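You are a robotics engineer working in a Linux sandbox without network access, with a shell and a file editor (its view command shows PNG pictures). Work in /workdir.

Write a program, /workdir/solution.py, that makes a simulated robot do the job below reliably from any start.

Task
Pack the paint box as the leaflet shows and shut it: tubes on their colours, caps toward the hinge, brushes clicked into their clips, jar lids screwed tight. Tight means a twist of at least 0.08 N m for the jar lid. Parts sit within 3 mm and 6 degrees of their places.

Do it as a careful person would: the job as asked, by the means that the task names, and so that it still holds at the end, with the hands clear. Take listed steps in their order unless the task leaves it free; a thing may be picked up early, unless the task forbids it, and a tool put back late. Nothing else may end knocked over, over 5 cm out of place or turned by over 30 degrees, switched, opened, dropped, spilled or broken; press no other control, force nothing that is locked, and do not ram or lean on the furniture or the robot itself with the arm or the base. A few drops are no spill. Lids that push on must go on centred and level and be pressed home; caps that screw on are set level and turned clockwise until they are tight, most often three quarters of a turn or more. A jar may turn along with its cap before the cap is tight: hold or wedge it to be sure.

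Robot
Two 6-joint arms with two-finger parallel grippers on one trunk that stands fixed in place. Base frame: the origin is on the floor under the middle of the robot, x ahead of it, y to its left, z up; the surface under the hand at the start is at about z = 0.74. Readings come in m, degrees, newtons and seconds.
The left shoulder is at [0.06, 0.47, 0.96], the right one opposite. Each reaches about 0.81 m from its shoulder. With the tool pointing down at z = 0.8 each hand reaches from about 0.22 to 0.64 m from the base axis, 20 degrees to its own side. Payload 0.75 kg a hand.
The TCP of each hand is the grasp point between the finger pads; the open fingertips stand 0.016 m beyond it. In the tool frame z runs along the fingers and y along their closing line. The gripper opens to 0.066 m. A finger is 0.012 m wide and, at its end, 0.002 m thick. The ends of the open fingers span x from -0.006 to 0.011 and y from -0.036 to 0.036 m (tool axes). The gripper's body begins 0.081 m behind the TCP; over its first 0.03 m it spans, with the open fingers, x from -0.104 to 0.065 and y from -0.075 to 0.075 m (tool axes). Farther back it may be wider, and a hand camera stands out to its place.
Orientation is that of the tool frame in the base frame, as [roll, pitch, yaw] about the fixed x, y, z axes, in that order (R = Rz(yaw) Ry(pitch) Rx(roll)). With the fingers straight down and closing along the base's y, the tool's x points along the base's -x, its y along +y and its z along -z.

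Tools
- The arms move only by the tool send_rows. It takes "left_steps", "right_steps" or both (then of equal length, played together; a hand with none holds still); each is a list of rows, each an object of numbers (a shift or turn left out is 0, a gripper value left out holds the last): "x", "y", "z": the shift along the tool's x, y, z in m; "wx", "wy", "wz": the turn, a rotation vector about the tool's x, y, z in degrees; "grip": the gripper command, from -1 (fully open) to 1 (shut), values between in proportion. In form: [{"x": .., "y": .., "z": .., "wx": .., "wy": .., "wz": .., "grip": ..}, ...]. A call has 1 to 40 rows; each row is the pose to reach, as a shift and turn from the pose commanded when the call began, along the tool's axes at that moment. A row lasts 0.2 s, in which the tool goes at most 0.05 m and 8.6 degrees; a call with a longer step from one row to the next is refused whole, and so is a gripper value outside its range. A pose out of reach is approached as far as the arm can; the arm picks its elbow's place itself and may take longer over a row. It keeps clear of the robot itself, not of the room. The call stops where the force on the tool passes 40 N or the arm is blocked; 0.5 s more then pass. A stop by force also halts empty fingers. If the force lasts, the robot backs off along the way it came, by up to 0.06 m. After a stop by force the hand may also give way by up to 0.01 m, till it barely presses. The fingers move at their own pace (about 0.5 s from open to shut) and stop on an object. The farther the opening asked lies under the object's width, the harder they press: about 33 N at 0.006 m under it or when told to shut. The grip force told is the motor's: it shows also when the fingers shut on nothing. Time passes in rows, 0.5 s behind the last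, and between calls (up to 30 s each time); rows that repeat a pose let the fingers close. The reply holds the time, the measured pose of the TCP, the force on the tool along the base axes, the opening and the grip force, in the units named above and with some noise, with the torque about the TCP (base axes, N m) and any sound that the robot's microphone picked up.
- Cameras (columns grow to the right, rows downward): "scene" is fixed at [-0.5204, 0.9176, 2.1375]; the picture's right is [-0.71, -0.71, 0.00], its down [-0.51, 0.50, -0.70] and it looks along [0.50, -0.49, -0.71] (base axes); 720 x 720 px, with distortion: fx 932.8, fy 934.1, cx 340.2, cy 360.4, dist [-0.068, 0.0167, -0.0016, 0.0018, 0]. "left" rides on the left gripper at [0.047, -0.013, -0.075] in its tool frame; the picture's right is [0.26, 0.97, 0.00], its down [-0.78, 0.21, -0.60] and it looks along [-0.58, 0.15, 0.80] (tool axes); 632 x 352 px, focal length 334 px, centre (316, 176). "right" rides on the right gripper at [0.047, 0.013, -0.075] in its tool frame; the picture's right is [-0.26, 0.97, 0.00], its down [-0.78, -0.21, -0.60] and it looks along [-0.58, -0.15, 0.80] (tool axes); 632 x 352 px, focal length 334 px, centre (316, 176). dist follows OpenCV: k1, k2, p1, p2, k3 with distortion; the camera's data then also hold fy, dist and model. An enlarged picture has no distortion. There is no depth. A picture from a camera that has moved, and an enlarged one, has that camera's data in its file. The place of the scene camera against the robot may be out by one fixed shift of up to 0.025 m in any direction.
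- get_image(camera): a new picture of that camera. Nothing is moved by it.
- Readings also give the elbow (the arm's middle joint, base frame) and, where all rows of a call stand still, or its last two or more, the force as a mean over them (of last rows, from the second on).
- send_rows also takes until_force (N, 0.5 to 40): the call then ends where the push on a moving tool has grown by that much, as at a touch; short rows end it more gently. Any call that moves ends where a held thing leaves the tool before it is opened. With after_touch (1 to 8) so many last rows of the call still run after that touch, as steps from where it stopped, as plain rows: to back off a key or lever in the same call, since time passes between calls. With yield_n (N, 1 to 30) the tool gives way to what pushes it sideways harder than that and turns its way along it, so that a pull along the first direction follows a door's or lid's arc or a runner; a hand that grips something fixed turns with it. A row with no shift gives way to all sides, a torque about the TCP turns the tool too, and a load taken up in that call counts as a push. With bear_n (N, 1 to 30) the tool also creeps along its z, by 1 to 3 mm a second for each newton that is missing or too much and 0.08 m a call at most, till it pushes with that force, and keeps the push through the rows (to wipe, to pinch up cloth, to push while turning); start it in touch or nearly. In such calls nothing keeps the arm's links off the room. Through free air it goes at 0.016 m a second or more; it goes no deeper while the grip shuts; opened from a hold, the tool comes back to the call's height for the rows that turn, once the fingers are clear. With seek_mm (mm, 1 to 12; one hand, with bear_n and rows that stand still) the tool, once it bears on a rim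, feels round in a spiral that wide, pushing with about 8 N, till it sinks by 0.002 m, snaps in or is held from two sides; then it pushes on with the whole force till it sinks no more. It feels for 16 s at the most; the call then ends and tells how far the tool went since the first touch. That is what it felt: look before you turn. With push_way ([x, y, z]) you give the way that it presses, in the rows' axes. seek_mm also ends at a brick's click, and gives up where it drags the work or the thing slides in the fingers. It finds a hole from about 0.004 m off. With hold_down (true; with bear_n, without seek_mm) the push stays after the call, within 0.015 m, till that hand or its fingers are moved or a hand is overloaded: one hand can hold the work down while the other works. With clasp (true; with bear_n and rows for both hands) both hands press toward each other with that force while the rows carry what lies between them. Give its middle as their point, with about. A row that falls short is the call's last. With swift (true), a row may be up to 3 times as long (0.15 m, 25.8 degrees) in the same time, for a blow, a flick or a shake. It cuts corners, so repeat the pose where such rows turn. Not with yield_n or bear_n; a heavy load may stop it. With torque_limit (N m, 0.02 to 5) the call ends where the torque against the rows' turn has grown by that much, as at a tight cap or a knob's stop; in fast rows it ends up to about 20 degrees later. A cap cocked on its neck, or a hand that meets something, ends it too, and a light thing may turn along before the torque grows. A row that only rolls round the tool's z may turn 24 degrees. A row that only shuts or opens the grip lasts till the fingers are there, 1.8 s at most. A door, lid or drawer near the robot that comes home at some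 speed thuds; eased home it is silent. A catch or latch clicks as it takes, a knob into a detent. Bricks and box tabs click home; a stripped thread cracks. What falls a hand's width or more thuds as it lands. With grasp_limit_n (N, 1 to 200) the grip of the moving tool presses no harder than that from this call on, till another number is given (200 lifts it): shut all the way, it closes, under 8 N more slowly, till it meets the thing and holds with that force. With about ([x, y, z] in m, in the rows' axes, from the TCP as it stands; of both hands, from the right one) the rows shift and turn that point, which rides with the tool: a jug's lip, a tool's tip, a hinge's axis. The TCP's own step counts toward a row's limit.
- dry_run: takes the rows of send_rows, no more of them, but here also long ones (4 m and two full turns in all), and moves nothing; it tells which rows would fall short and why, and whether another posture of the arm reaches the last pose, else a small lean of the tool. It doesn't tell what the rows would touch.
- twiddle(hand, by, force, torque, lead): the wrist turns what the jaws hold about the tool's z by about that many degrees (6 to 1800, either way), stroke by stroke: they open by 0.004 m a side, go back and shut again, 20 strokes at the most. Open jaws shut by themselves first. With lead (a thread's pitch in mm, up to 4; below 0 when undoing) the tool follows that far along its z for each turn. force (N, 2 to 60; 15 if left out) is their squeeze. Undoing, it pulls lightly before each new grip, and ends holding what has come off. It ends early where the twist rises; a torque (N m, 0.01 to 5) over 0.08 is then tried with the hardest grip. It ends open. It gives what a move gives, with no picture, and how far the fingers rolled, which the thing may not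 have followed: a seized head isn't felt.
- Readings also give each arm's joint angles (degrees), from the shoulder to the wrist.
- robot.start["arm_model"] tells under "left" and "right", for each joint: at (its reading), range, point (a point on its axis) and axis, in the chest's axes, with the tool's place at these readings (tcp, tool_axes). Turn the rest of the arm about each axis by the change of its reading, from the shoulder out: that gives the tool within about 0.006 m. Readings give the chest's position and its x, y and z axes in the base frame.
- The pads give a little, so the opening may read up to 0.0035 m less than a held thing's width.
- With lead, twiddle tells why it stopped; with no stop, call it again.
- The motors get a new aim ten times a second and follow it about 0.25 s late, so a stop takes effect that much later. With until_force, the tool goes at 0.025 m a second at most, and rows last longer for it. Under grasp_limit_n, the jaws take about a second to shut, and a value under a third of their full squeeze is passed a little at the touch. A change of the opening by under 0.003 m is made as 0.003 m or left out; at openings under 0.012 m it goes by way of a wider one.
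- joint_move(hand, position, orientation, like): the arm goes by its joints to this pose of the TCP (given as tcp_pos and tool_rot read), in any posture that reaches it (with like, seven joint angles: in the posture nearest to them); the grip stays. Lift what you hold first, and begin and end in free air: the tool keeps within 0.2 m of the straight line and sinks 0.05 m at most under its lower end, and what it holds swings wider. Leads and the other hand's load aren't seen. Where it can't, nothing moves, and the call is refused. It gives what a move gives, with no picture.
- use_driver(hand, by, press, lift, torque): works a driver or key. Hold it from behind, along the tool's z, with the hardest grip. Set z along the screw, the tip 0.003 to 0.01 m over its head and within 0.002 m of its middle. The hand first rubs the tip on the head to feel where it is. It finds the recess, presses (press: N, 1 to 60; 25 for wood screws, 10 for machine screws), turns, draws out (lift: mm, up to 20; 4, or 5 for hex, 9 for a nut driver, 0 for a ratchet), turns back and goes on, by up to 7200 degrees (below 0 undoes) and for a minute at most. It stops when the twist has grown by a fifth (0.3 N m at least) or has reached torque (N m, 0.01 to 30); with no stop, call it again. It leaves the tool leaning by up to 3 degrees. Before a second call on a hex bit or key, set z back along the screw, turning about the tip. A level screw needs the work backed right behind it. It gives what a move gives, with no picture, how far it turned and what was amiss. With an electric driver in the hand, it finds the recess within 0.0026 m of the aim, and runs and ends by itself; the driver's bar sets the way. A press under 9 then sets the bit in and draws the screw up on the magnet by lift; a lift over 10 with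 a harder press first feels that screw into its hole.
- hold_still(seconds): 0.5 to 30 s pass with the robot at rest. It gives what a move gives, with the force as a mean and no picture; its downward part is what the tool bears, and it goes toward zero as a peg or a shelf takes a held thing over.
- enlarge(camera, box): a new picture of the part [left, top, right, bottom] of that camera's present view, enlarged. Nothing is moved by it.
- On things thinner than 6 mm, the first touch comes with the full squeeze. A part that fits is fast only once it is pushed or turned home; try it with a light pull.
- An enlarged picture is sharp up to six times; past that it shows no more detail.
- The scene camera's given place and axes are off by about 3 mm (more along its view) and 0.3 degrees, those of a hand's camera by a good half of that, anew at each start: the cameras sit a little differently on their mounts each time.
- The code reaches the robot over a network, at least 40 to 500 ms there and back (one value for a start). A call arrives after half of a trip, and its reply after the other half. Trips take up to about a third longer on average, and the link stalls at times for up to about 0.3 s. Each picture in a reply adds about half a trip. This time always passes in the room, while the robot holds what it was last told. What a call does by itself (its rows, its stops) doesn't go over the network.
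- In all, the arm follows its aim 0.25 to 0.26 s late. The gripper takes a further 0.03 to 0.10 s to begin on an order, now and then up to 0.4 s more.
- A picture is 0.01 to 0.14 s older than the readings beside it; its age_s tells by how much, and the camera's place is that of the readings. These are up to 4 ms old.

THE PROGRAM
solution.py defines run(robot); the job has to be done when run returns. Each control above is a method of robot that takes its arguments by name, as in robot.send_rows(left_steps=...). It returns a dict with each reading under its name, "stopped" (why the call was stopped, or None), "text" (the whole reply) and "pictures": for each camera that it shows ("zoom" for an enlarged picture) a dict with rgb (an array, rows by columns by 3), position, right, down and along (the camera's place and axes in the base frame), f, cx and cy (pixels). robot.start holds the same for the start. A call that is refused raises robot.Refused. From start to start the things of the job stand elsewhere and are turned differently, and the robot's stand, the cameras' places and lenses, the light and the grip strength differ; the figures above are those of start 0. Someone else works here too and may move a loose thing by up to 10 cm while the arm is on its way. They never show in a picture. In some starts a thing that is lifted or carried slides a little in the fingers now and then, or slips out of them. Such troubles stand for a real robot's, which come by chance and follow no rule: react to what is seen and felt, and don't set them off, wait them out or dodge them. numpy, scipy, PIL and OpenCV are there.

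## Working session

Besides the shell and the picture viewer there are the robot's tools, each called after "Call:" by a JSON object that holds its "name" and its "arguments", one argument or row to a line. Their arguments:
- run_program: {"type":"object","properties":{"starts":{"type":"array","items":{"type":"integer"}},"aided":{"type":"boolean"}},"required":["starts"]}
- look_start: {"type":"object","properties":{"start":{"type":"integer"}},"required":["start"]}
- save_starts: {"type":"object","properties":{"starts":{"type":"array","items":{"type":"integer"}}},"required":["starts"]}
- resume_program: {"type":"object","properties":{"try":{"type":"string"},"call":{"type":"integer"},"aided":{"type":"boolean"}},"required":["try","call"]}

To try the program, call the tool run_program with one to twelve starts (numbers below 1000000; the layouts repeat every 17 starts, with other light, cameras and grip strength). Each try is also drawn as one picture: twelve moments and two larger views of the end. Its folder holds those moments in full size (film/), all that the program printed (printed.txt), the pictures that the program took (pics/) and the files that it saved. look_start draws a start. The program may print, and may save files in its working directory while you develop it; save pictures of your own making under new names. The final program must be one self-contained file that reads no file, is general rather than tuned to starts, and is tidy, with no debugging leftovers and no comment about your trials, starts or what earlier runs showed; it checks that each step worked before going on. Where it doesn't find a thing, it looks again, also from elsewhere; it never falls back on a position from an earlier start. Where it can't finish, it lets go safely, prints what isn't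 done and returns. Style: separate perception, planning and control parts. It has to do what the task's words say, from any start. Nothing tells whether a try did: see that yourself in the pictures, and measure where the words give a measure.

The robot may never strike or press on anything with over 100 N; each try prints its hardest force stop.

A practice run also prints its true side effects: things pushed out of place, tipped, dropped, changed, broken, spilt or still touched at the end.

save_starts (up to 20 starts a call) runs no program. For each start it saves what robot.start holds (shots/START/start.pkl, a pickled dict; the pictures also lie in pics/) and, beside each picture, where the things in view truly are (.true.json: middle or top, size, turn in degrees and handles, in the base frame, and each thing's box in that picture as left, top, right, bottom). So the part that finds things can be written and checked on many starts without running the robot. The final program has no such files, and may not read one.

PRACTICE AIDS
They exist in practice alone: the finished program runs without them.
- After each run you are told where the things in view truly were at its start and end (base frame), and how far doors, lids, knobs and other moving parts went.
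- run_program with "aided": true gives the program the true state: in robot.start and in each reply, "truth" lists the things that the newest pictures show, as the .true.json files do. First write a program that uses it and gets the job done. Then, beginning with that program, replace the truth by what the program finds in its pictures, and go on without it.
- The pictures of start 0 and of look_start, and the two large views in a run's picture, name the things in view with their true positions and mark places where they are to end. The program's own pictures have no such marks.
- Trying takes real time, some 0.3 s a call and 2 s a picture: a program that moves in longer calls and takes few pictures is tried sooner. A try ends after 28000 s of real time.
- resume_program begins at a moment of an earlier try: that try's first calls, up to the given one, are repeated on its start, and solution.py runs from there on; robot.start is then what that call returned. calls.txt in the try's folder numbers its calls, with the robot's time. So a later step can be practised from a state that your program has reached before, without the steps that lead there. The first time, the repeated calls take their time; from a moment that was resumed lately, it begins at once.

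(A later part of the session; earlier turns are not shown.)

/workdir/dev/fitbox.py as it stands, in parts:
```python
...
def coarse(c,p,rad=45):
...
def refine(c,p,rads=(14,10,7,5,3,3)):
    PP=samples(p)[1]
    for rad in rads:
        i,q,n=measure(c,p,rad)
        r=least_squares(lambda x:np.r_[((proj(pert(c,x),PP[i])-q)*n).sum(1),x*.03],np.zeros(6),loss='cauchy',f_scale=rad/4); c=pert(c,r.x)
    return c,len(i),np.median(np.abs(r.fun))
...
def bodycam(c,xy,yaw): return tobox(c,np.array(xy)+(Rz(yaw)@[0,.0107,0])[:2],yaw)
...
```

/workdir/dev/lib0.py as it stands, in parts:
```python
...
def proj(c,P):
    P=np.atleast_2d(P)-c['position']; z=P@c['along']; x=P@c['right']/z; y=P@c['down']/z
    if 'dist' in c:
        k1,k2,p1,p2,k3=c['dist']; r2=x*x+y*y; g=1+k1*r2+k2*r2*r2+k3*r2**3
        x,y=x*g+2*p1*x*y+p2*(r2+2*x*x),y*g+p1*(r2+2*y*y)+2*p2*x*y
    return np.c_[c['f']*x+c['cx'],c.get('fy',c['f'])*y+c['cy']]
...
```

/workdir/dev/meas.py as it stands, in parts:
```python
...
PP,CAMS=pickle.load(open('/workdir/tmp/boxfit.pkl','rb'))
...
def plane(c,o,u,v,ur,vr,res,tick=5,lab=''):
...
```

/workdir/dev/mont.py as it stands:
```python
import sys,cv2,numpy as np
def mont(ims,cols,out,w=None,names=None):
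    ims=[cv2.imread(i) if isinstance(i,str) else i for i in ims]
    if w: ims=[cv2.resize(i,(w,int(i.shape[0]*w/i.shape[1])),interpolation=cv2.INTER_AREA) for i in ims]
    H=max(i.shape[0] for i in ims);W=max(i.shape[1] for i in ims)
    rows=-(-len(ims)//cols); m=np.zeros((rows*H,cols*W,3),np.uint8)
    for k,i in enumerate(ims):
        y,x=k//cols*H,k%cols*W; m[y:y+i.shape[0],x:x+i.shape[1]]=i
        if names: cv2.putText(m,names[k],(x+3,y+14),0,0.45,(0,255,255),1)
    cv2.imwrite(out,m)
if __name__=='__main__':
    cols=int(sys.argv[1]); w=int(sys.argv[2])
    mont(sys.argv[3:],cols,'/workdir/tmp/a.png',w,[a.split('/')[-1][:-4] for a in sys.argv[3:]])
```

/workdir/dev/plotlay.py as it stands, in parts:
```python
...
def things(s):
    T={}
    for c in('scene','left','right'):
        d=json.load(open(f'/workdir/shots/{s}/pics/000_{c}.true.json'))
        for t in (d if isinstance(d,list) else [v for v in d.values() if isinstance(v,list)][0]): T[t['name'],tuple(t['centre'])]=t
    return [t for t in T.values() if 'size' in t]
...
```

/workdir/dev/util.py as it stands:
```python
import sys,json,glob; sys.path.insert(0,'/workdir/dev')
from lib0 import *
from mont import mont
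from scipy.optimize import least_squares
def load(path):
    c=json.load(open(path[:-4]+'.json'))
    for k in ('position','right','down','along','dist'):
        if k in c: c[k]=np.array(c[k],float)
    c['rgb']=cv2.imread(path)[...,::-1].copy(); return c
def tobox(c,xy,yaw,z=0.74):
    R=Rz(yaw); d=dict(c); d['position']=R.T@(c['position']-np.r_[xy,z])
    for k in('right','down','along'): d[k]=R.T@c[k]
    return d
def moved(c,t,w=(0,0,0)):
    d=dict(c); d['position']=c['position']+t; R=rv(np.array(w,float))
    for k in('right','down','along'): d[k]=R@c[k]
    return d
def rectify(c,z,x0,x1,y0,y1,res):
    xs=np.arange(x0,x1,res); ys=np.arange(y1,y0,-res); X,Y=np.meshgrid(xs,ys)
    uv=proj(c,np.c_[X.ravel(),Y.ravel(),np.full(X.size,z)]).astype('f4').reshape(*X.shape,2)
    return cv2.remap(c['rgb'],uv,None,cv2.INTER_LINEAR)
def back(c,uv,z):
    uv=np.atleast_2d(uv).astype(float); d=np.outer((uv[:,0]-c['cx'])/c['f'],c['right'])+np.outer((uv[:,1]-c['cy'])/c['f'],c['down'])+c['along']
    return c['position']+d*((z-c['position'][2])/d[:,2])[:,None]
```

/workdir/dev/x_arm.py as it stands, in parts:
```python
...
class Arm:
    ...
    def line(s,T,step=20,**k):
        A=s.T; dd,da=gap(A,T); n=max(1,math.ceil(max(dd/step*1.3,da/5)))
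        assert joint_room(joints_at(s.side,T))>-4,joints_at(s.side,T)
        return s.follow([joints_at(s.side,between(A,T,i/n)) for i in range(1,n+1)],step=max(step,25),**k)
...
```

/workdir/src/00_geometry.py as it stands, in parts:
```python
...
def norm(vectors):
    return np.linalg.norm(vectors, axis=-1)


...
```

View /workdir/tmp/a.png

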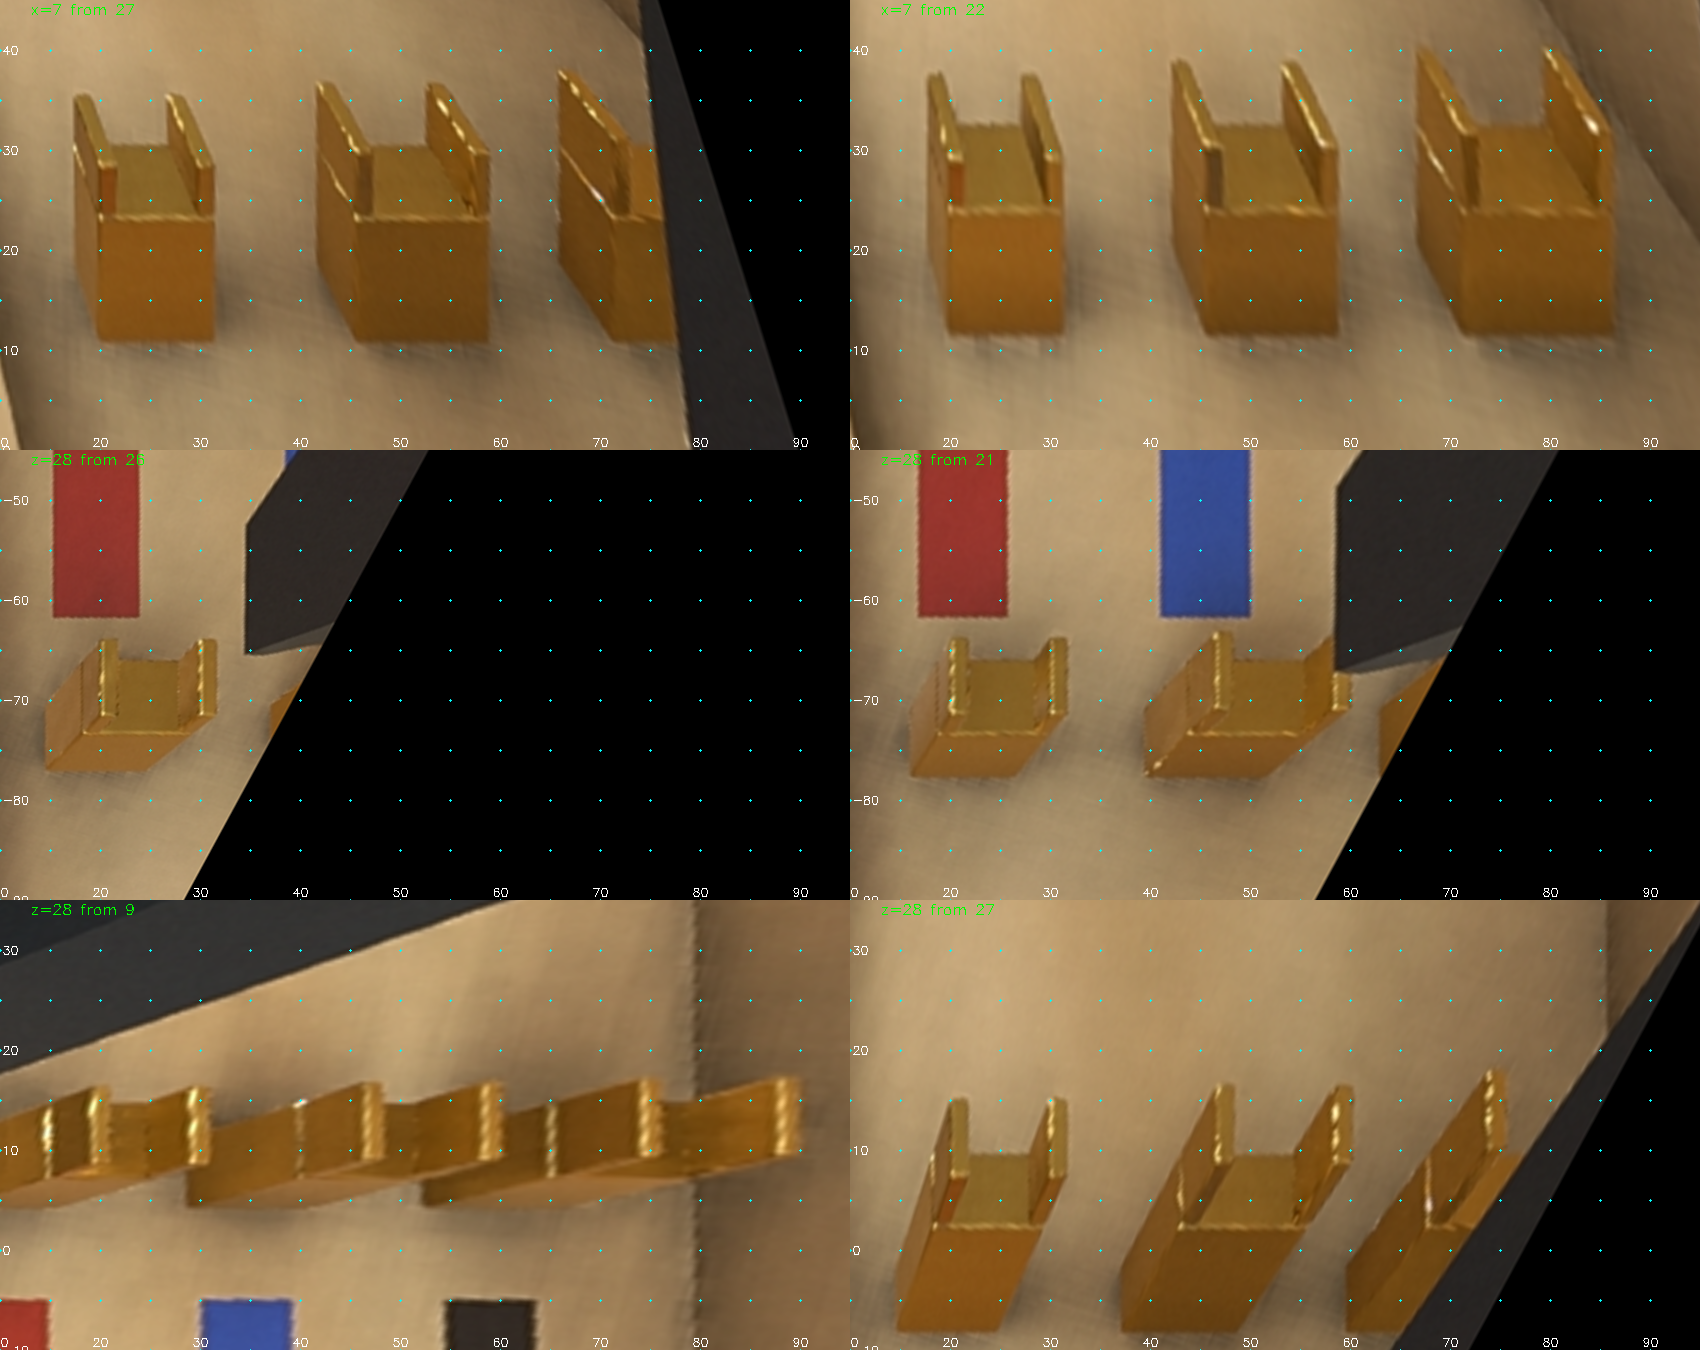

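```bash
cd /workdir
python3 - <<'E'
exec(open('/workdir/dev/meas.py').read())
import itertools
def wire(im,c,lo,hi,F=lambda p:p,col=(0,255,0)):
    V=np.array(list(itertools.product(*zip(lo,hi))),float)
    uv=proj(c,F(V)/1e3)
    for i in range(8):
        for b in(1,2,4):
            if not i&b: cv2.line(im,tuple((uv[i]*16).astype(int)),tuple((uv[i|b]*16).astype(int)),col,1,cv2.LINE_AA,4)
piv=np.array([0,111.3,36]); F=lambda p:(p-piv)@Rx(-105).T+piv
ims=[]
from fitbox import refine,bodycam,coarse
for run,xy,yaw,sh in(('004_start1',[.458,-.034],-91,[0,-.0187,-.0015]),('004_start8',[.58,-.046],88,[0,0,0])):
  for f in sorted(glob.glob(f'runs/{run}/pics/*_zoom.png'))[:3]:
    c=moved(bodycam(load(f),xy,yaw),np.array(sh)); c=refine(coarse(c,PP),PP,(8,5,4))[0]; im=c['rgb'][...,::-1].copy()
    wire(im,c,(-148,-110.5,36),(148,110.5,72),F); wire(im,c,(-14,-122,44),(14,-110.5,56),F,(0,0,255)); wire(im,c,(-48,-132,14),(48,-110.5,24),col=(255,0,0)); ims.append(im)
mont(ims,3,'tmp/a.png',620)
E
```

```text
(no output)
```

View /workdir/tmp/a.png

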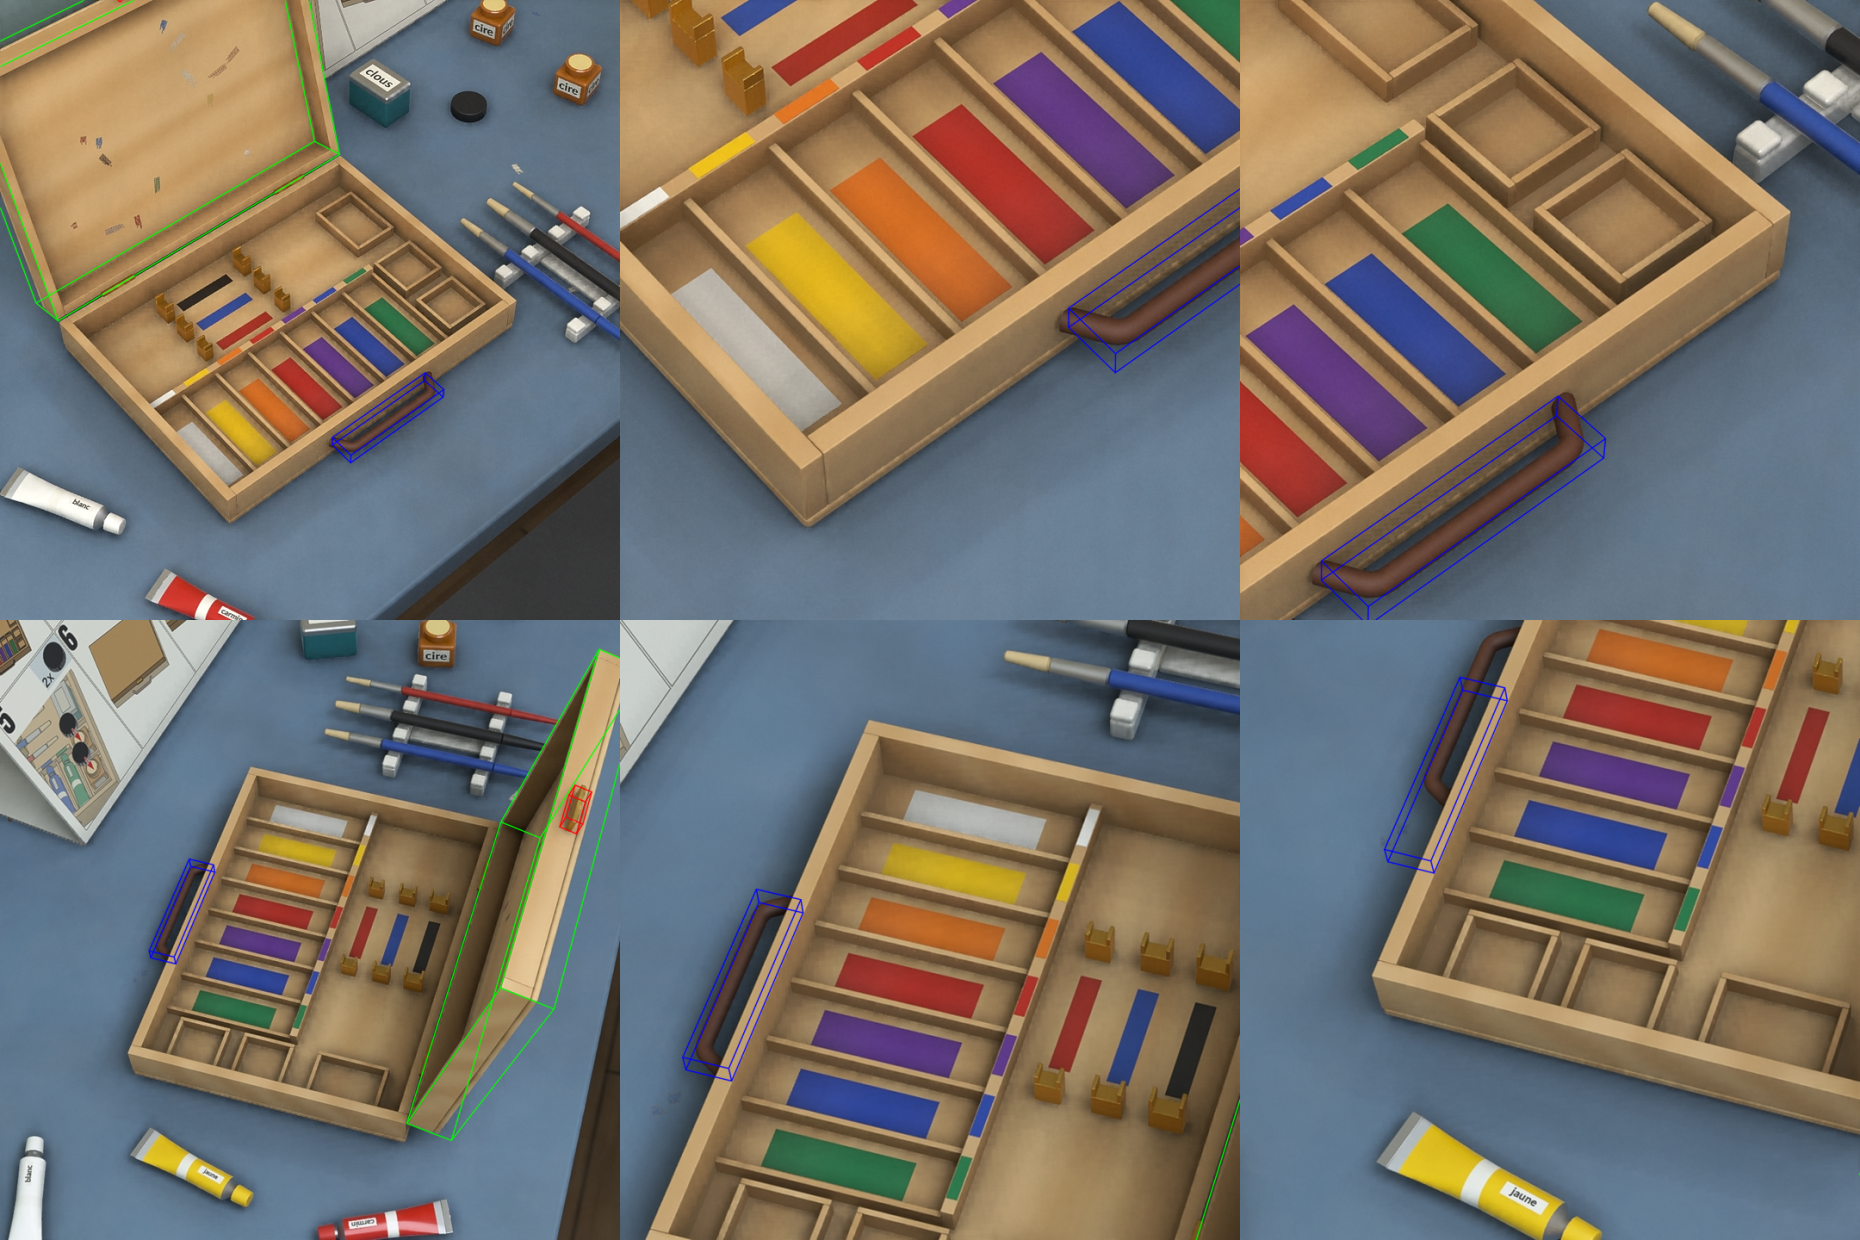

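```bash
cd /workdir; python3 dev/mont.py 3 632 runs/009_start13/pics/0{22,25,29,32,36,40,43,47,50,53,57,61}_zoom.png
```

```text
(no output)
```

View /workdir/tmp/a.png

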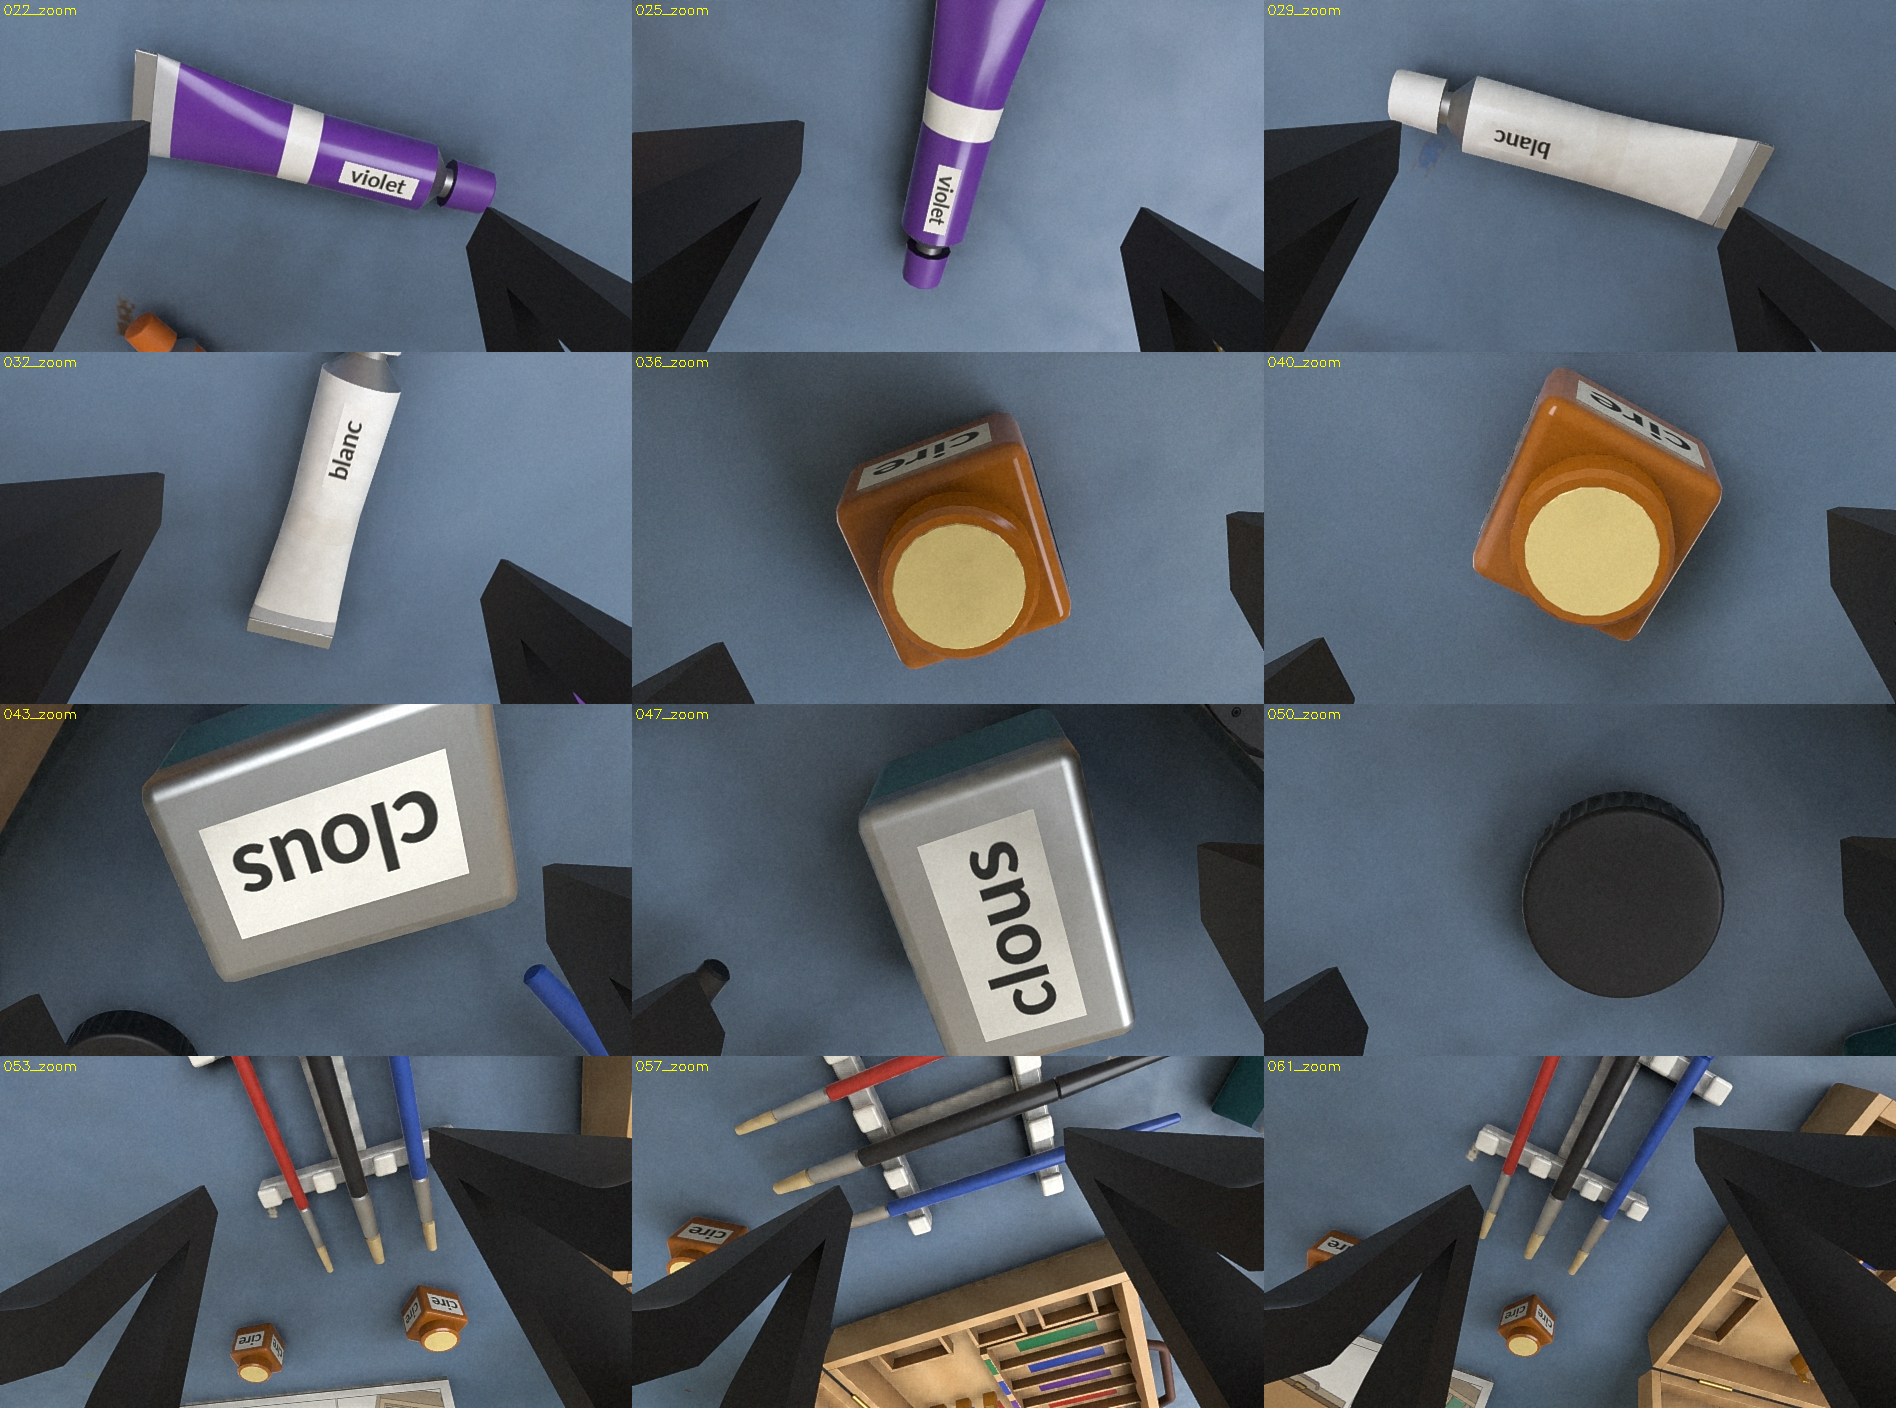

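```bash
cd /workdir; python3 - <<'E'
exec(open('/workdir/dev/meas.py').read())
from plotlay import things
T=things(13)
def part(f,name,z,ur,vr,res,k=0,swap=False):
    c=load(f); ts=[t for t in T if t['name']==name]
    ts.sort(key=lambda t:np.linalg.norm(np.array(t['centre'])-c['position']))
    t=ts[k]; c=tobox(c,t['centre'][:2],t['yaw'])
    return plane(c,(0,0,z),(0,1,0) if swap else (1,0,0),(-1,0,0) if swap else (0,1,0),ur,vr,res,lab=f'{name} z={z}')
d='runs/009_start13/pics/0%d_zoom.png'
a=[part(d%22,'purple paint tube',9.5,(-60,60),(-22,22),.127,swap=True),part(d%29,'white paint tube',9.5,(-60,60),(-22,22),.127,swap=True)]
b=[part(d%36,'wax jar',36,(-30,30),(-25,25),.127),part(d%40,'wax jar',26,(-30,30),(-25,25),.127),part(d%43,'tack tin',38,(-30,30),(-25,25),.127,swap=True),part(d%50,'jar lid',10,(-30,30),(-25,25),.127)]
e=[part('runs/011_start13/pics/051_right.png','black paint brush',16,(-120,120),(-60,60),.254),part(d%57,'black paint brush',16,(-120,120),(-60,60),.254)]
W=1890; row=lambda l:np.pad(np.hstack(l),((0,0),(0,20),(0,0)))[:,:W]
cv2.imwrite('tmp/a.png',np.vstack([row(a),row(b),row(e)]))
E
```

```text
(no output)
```

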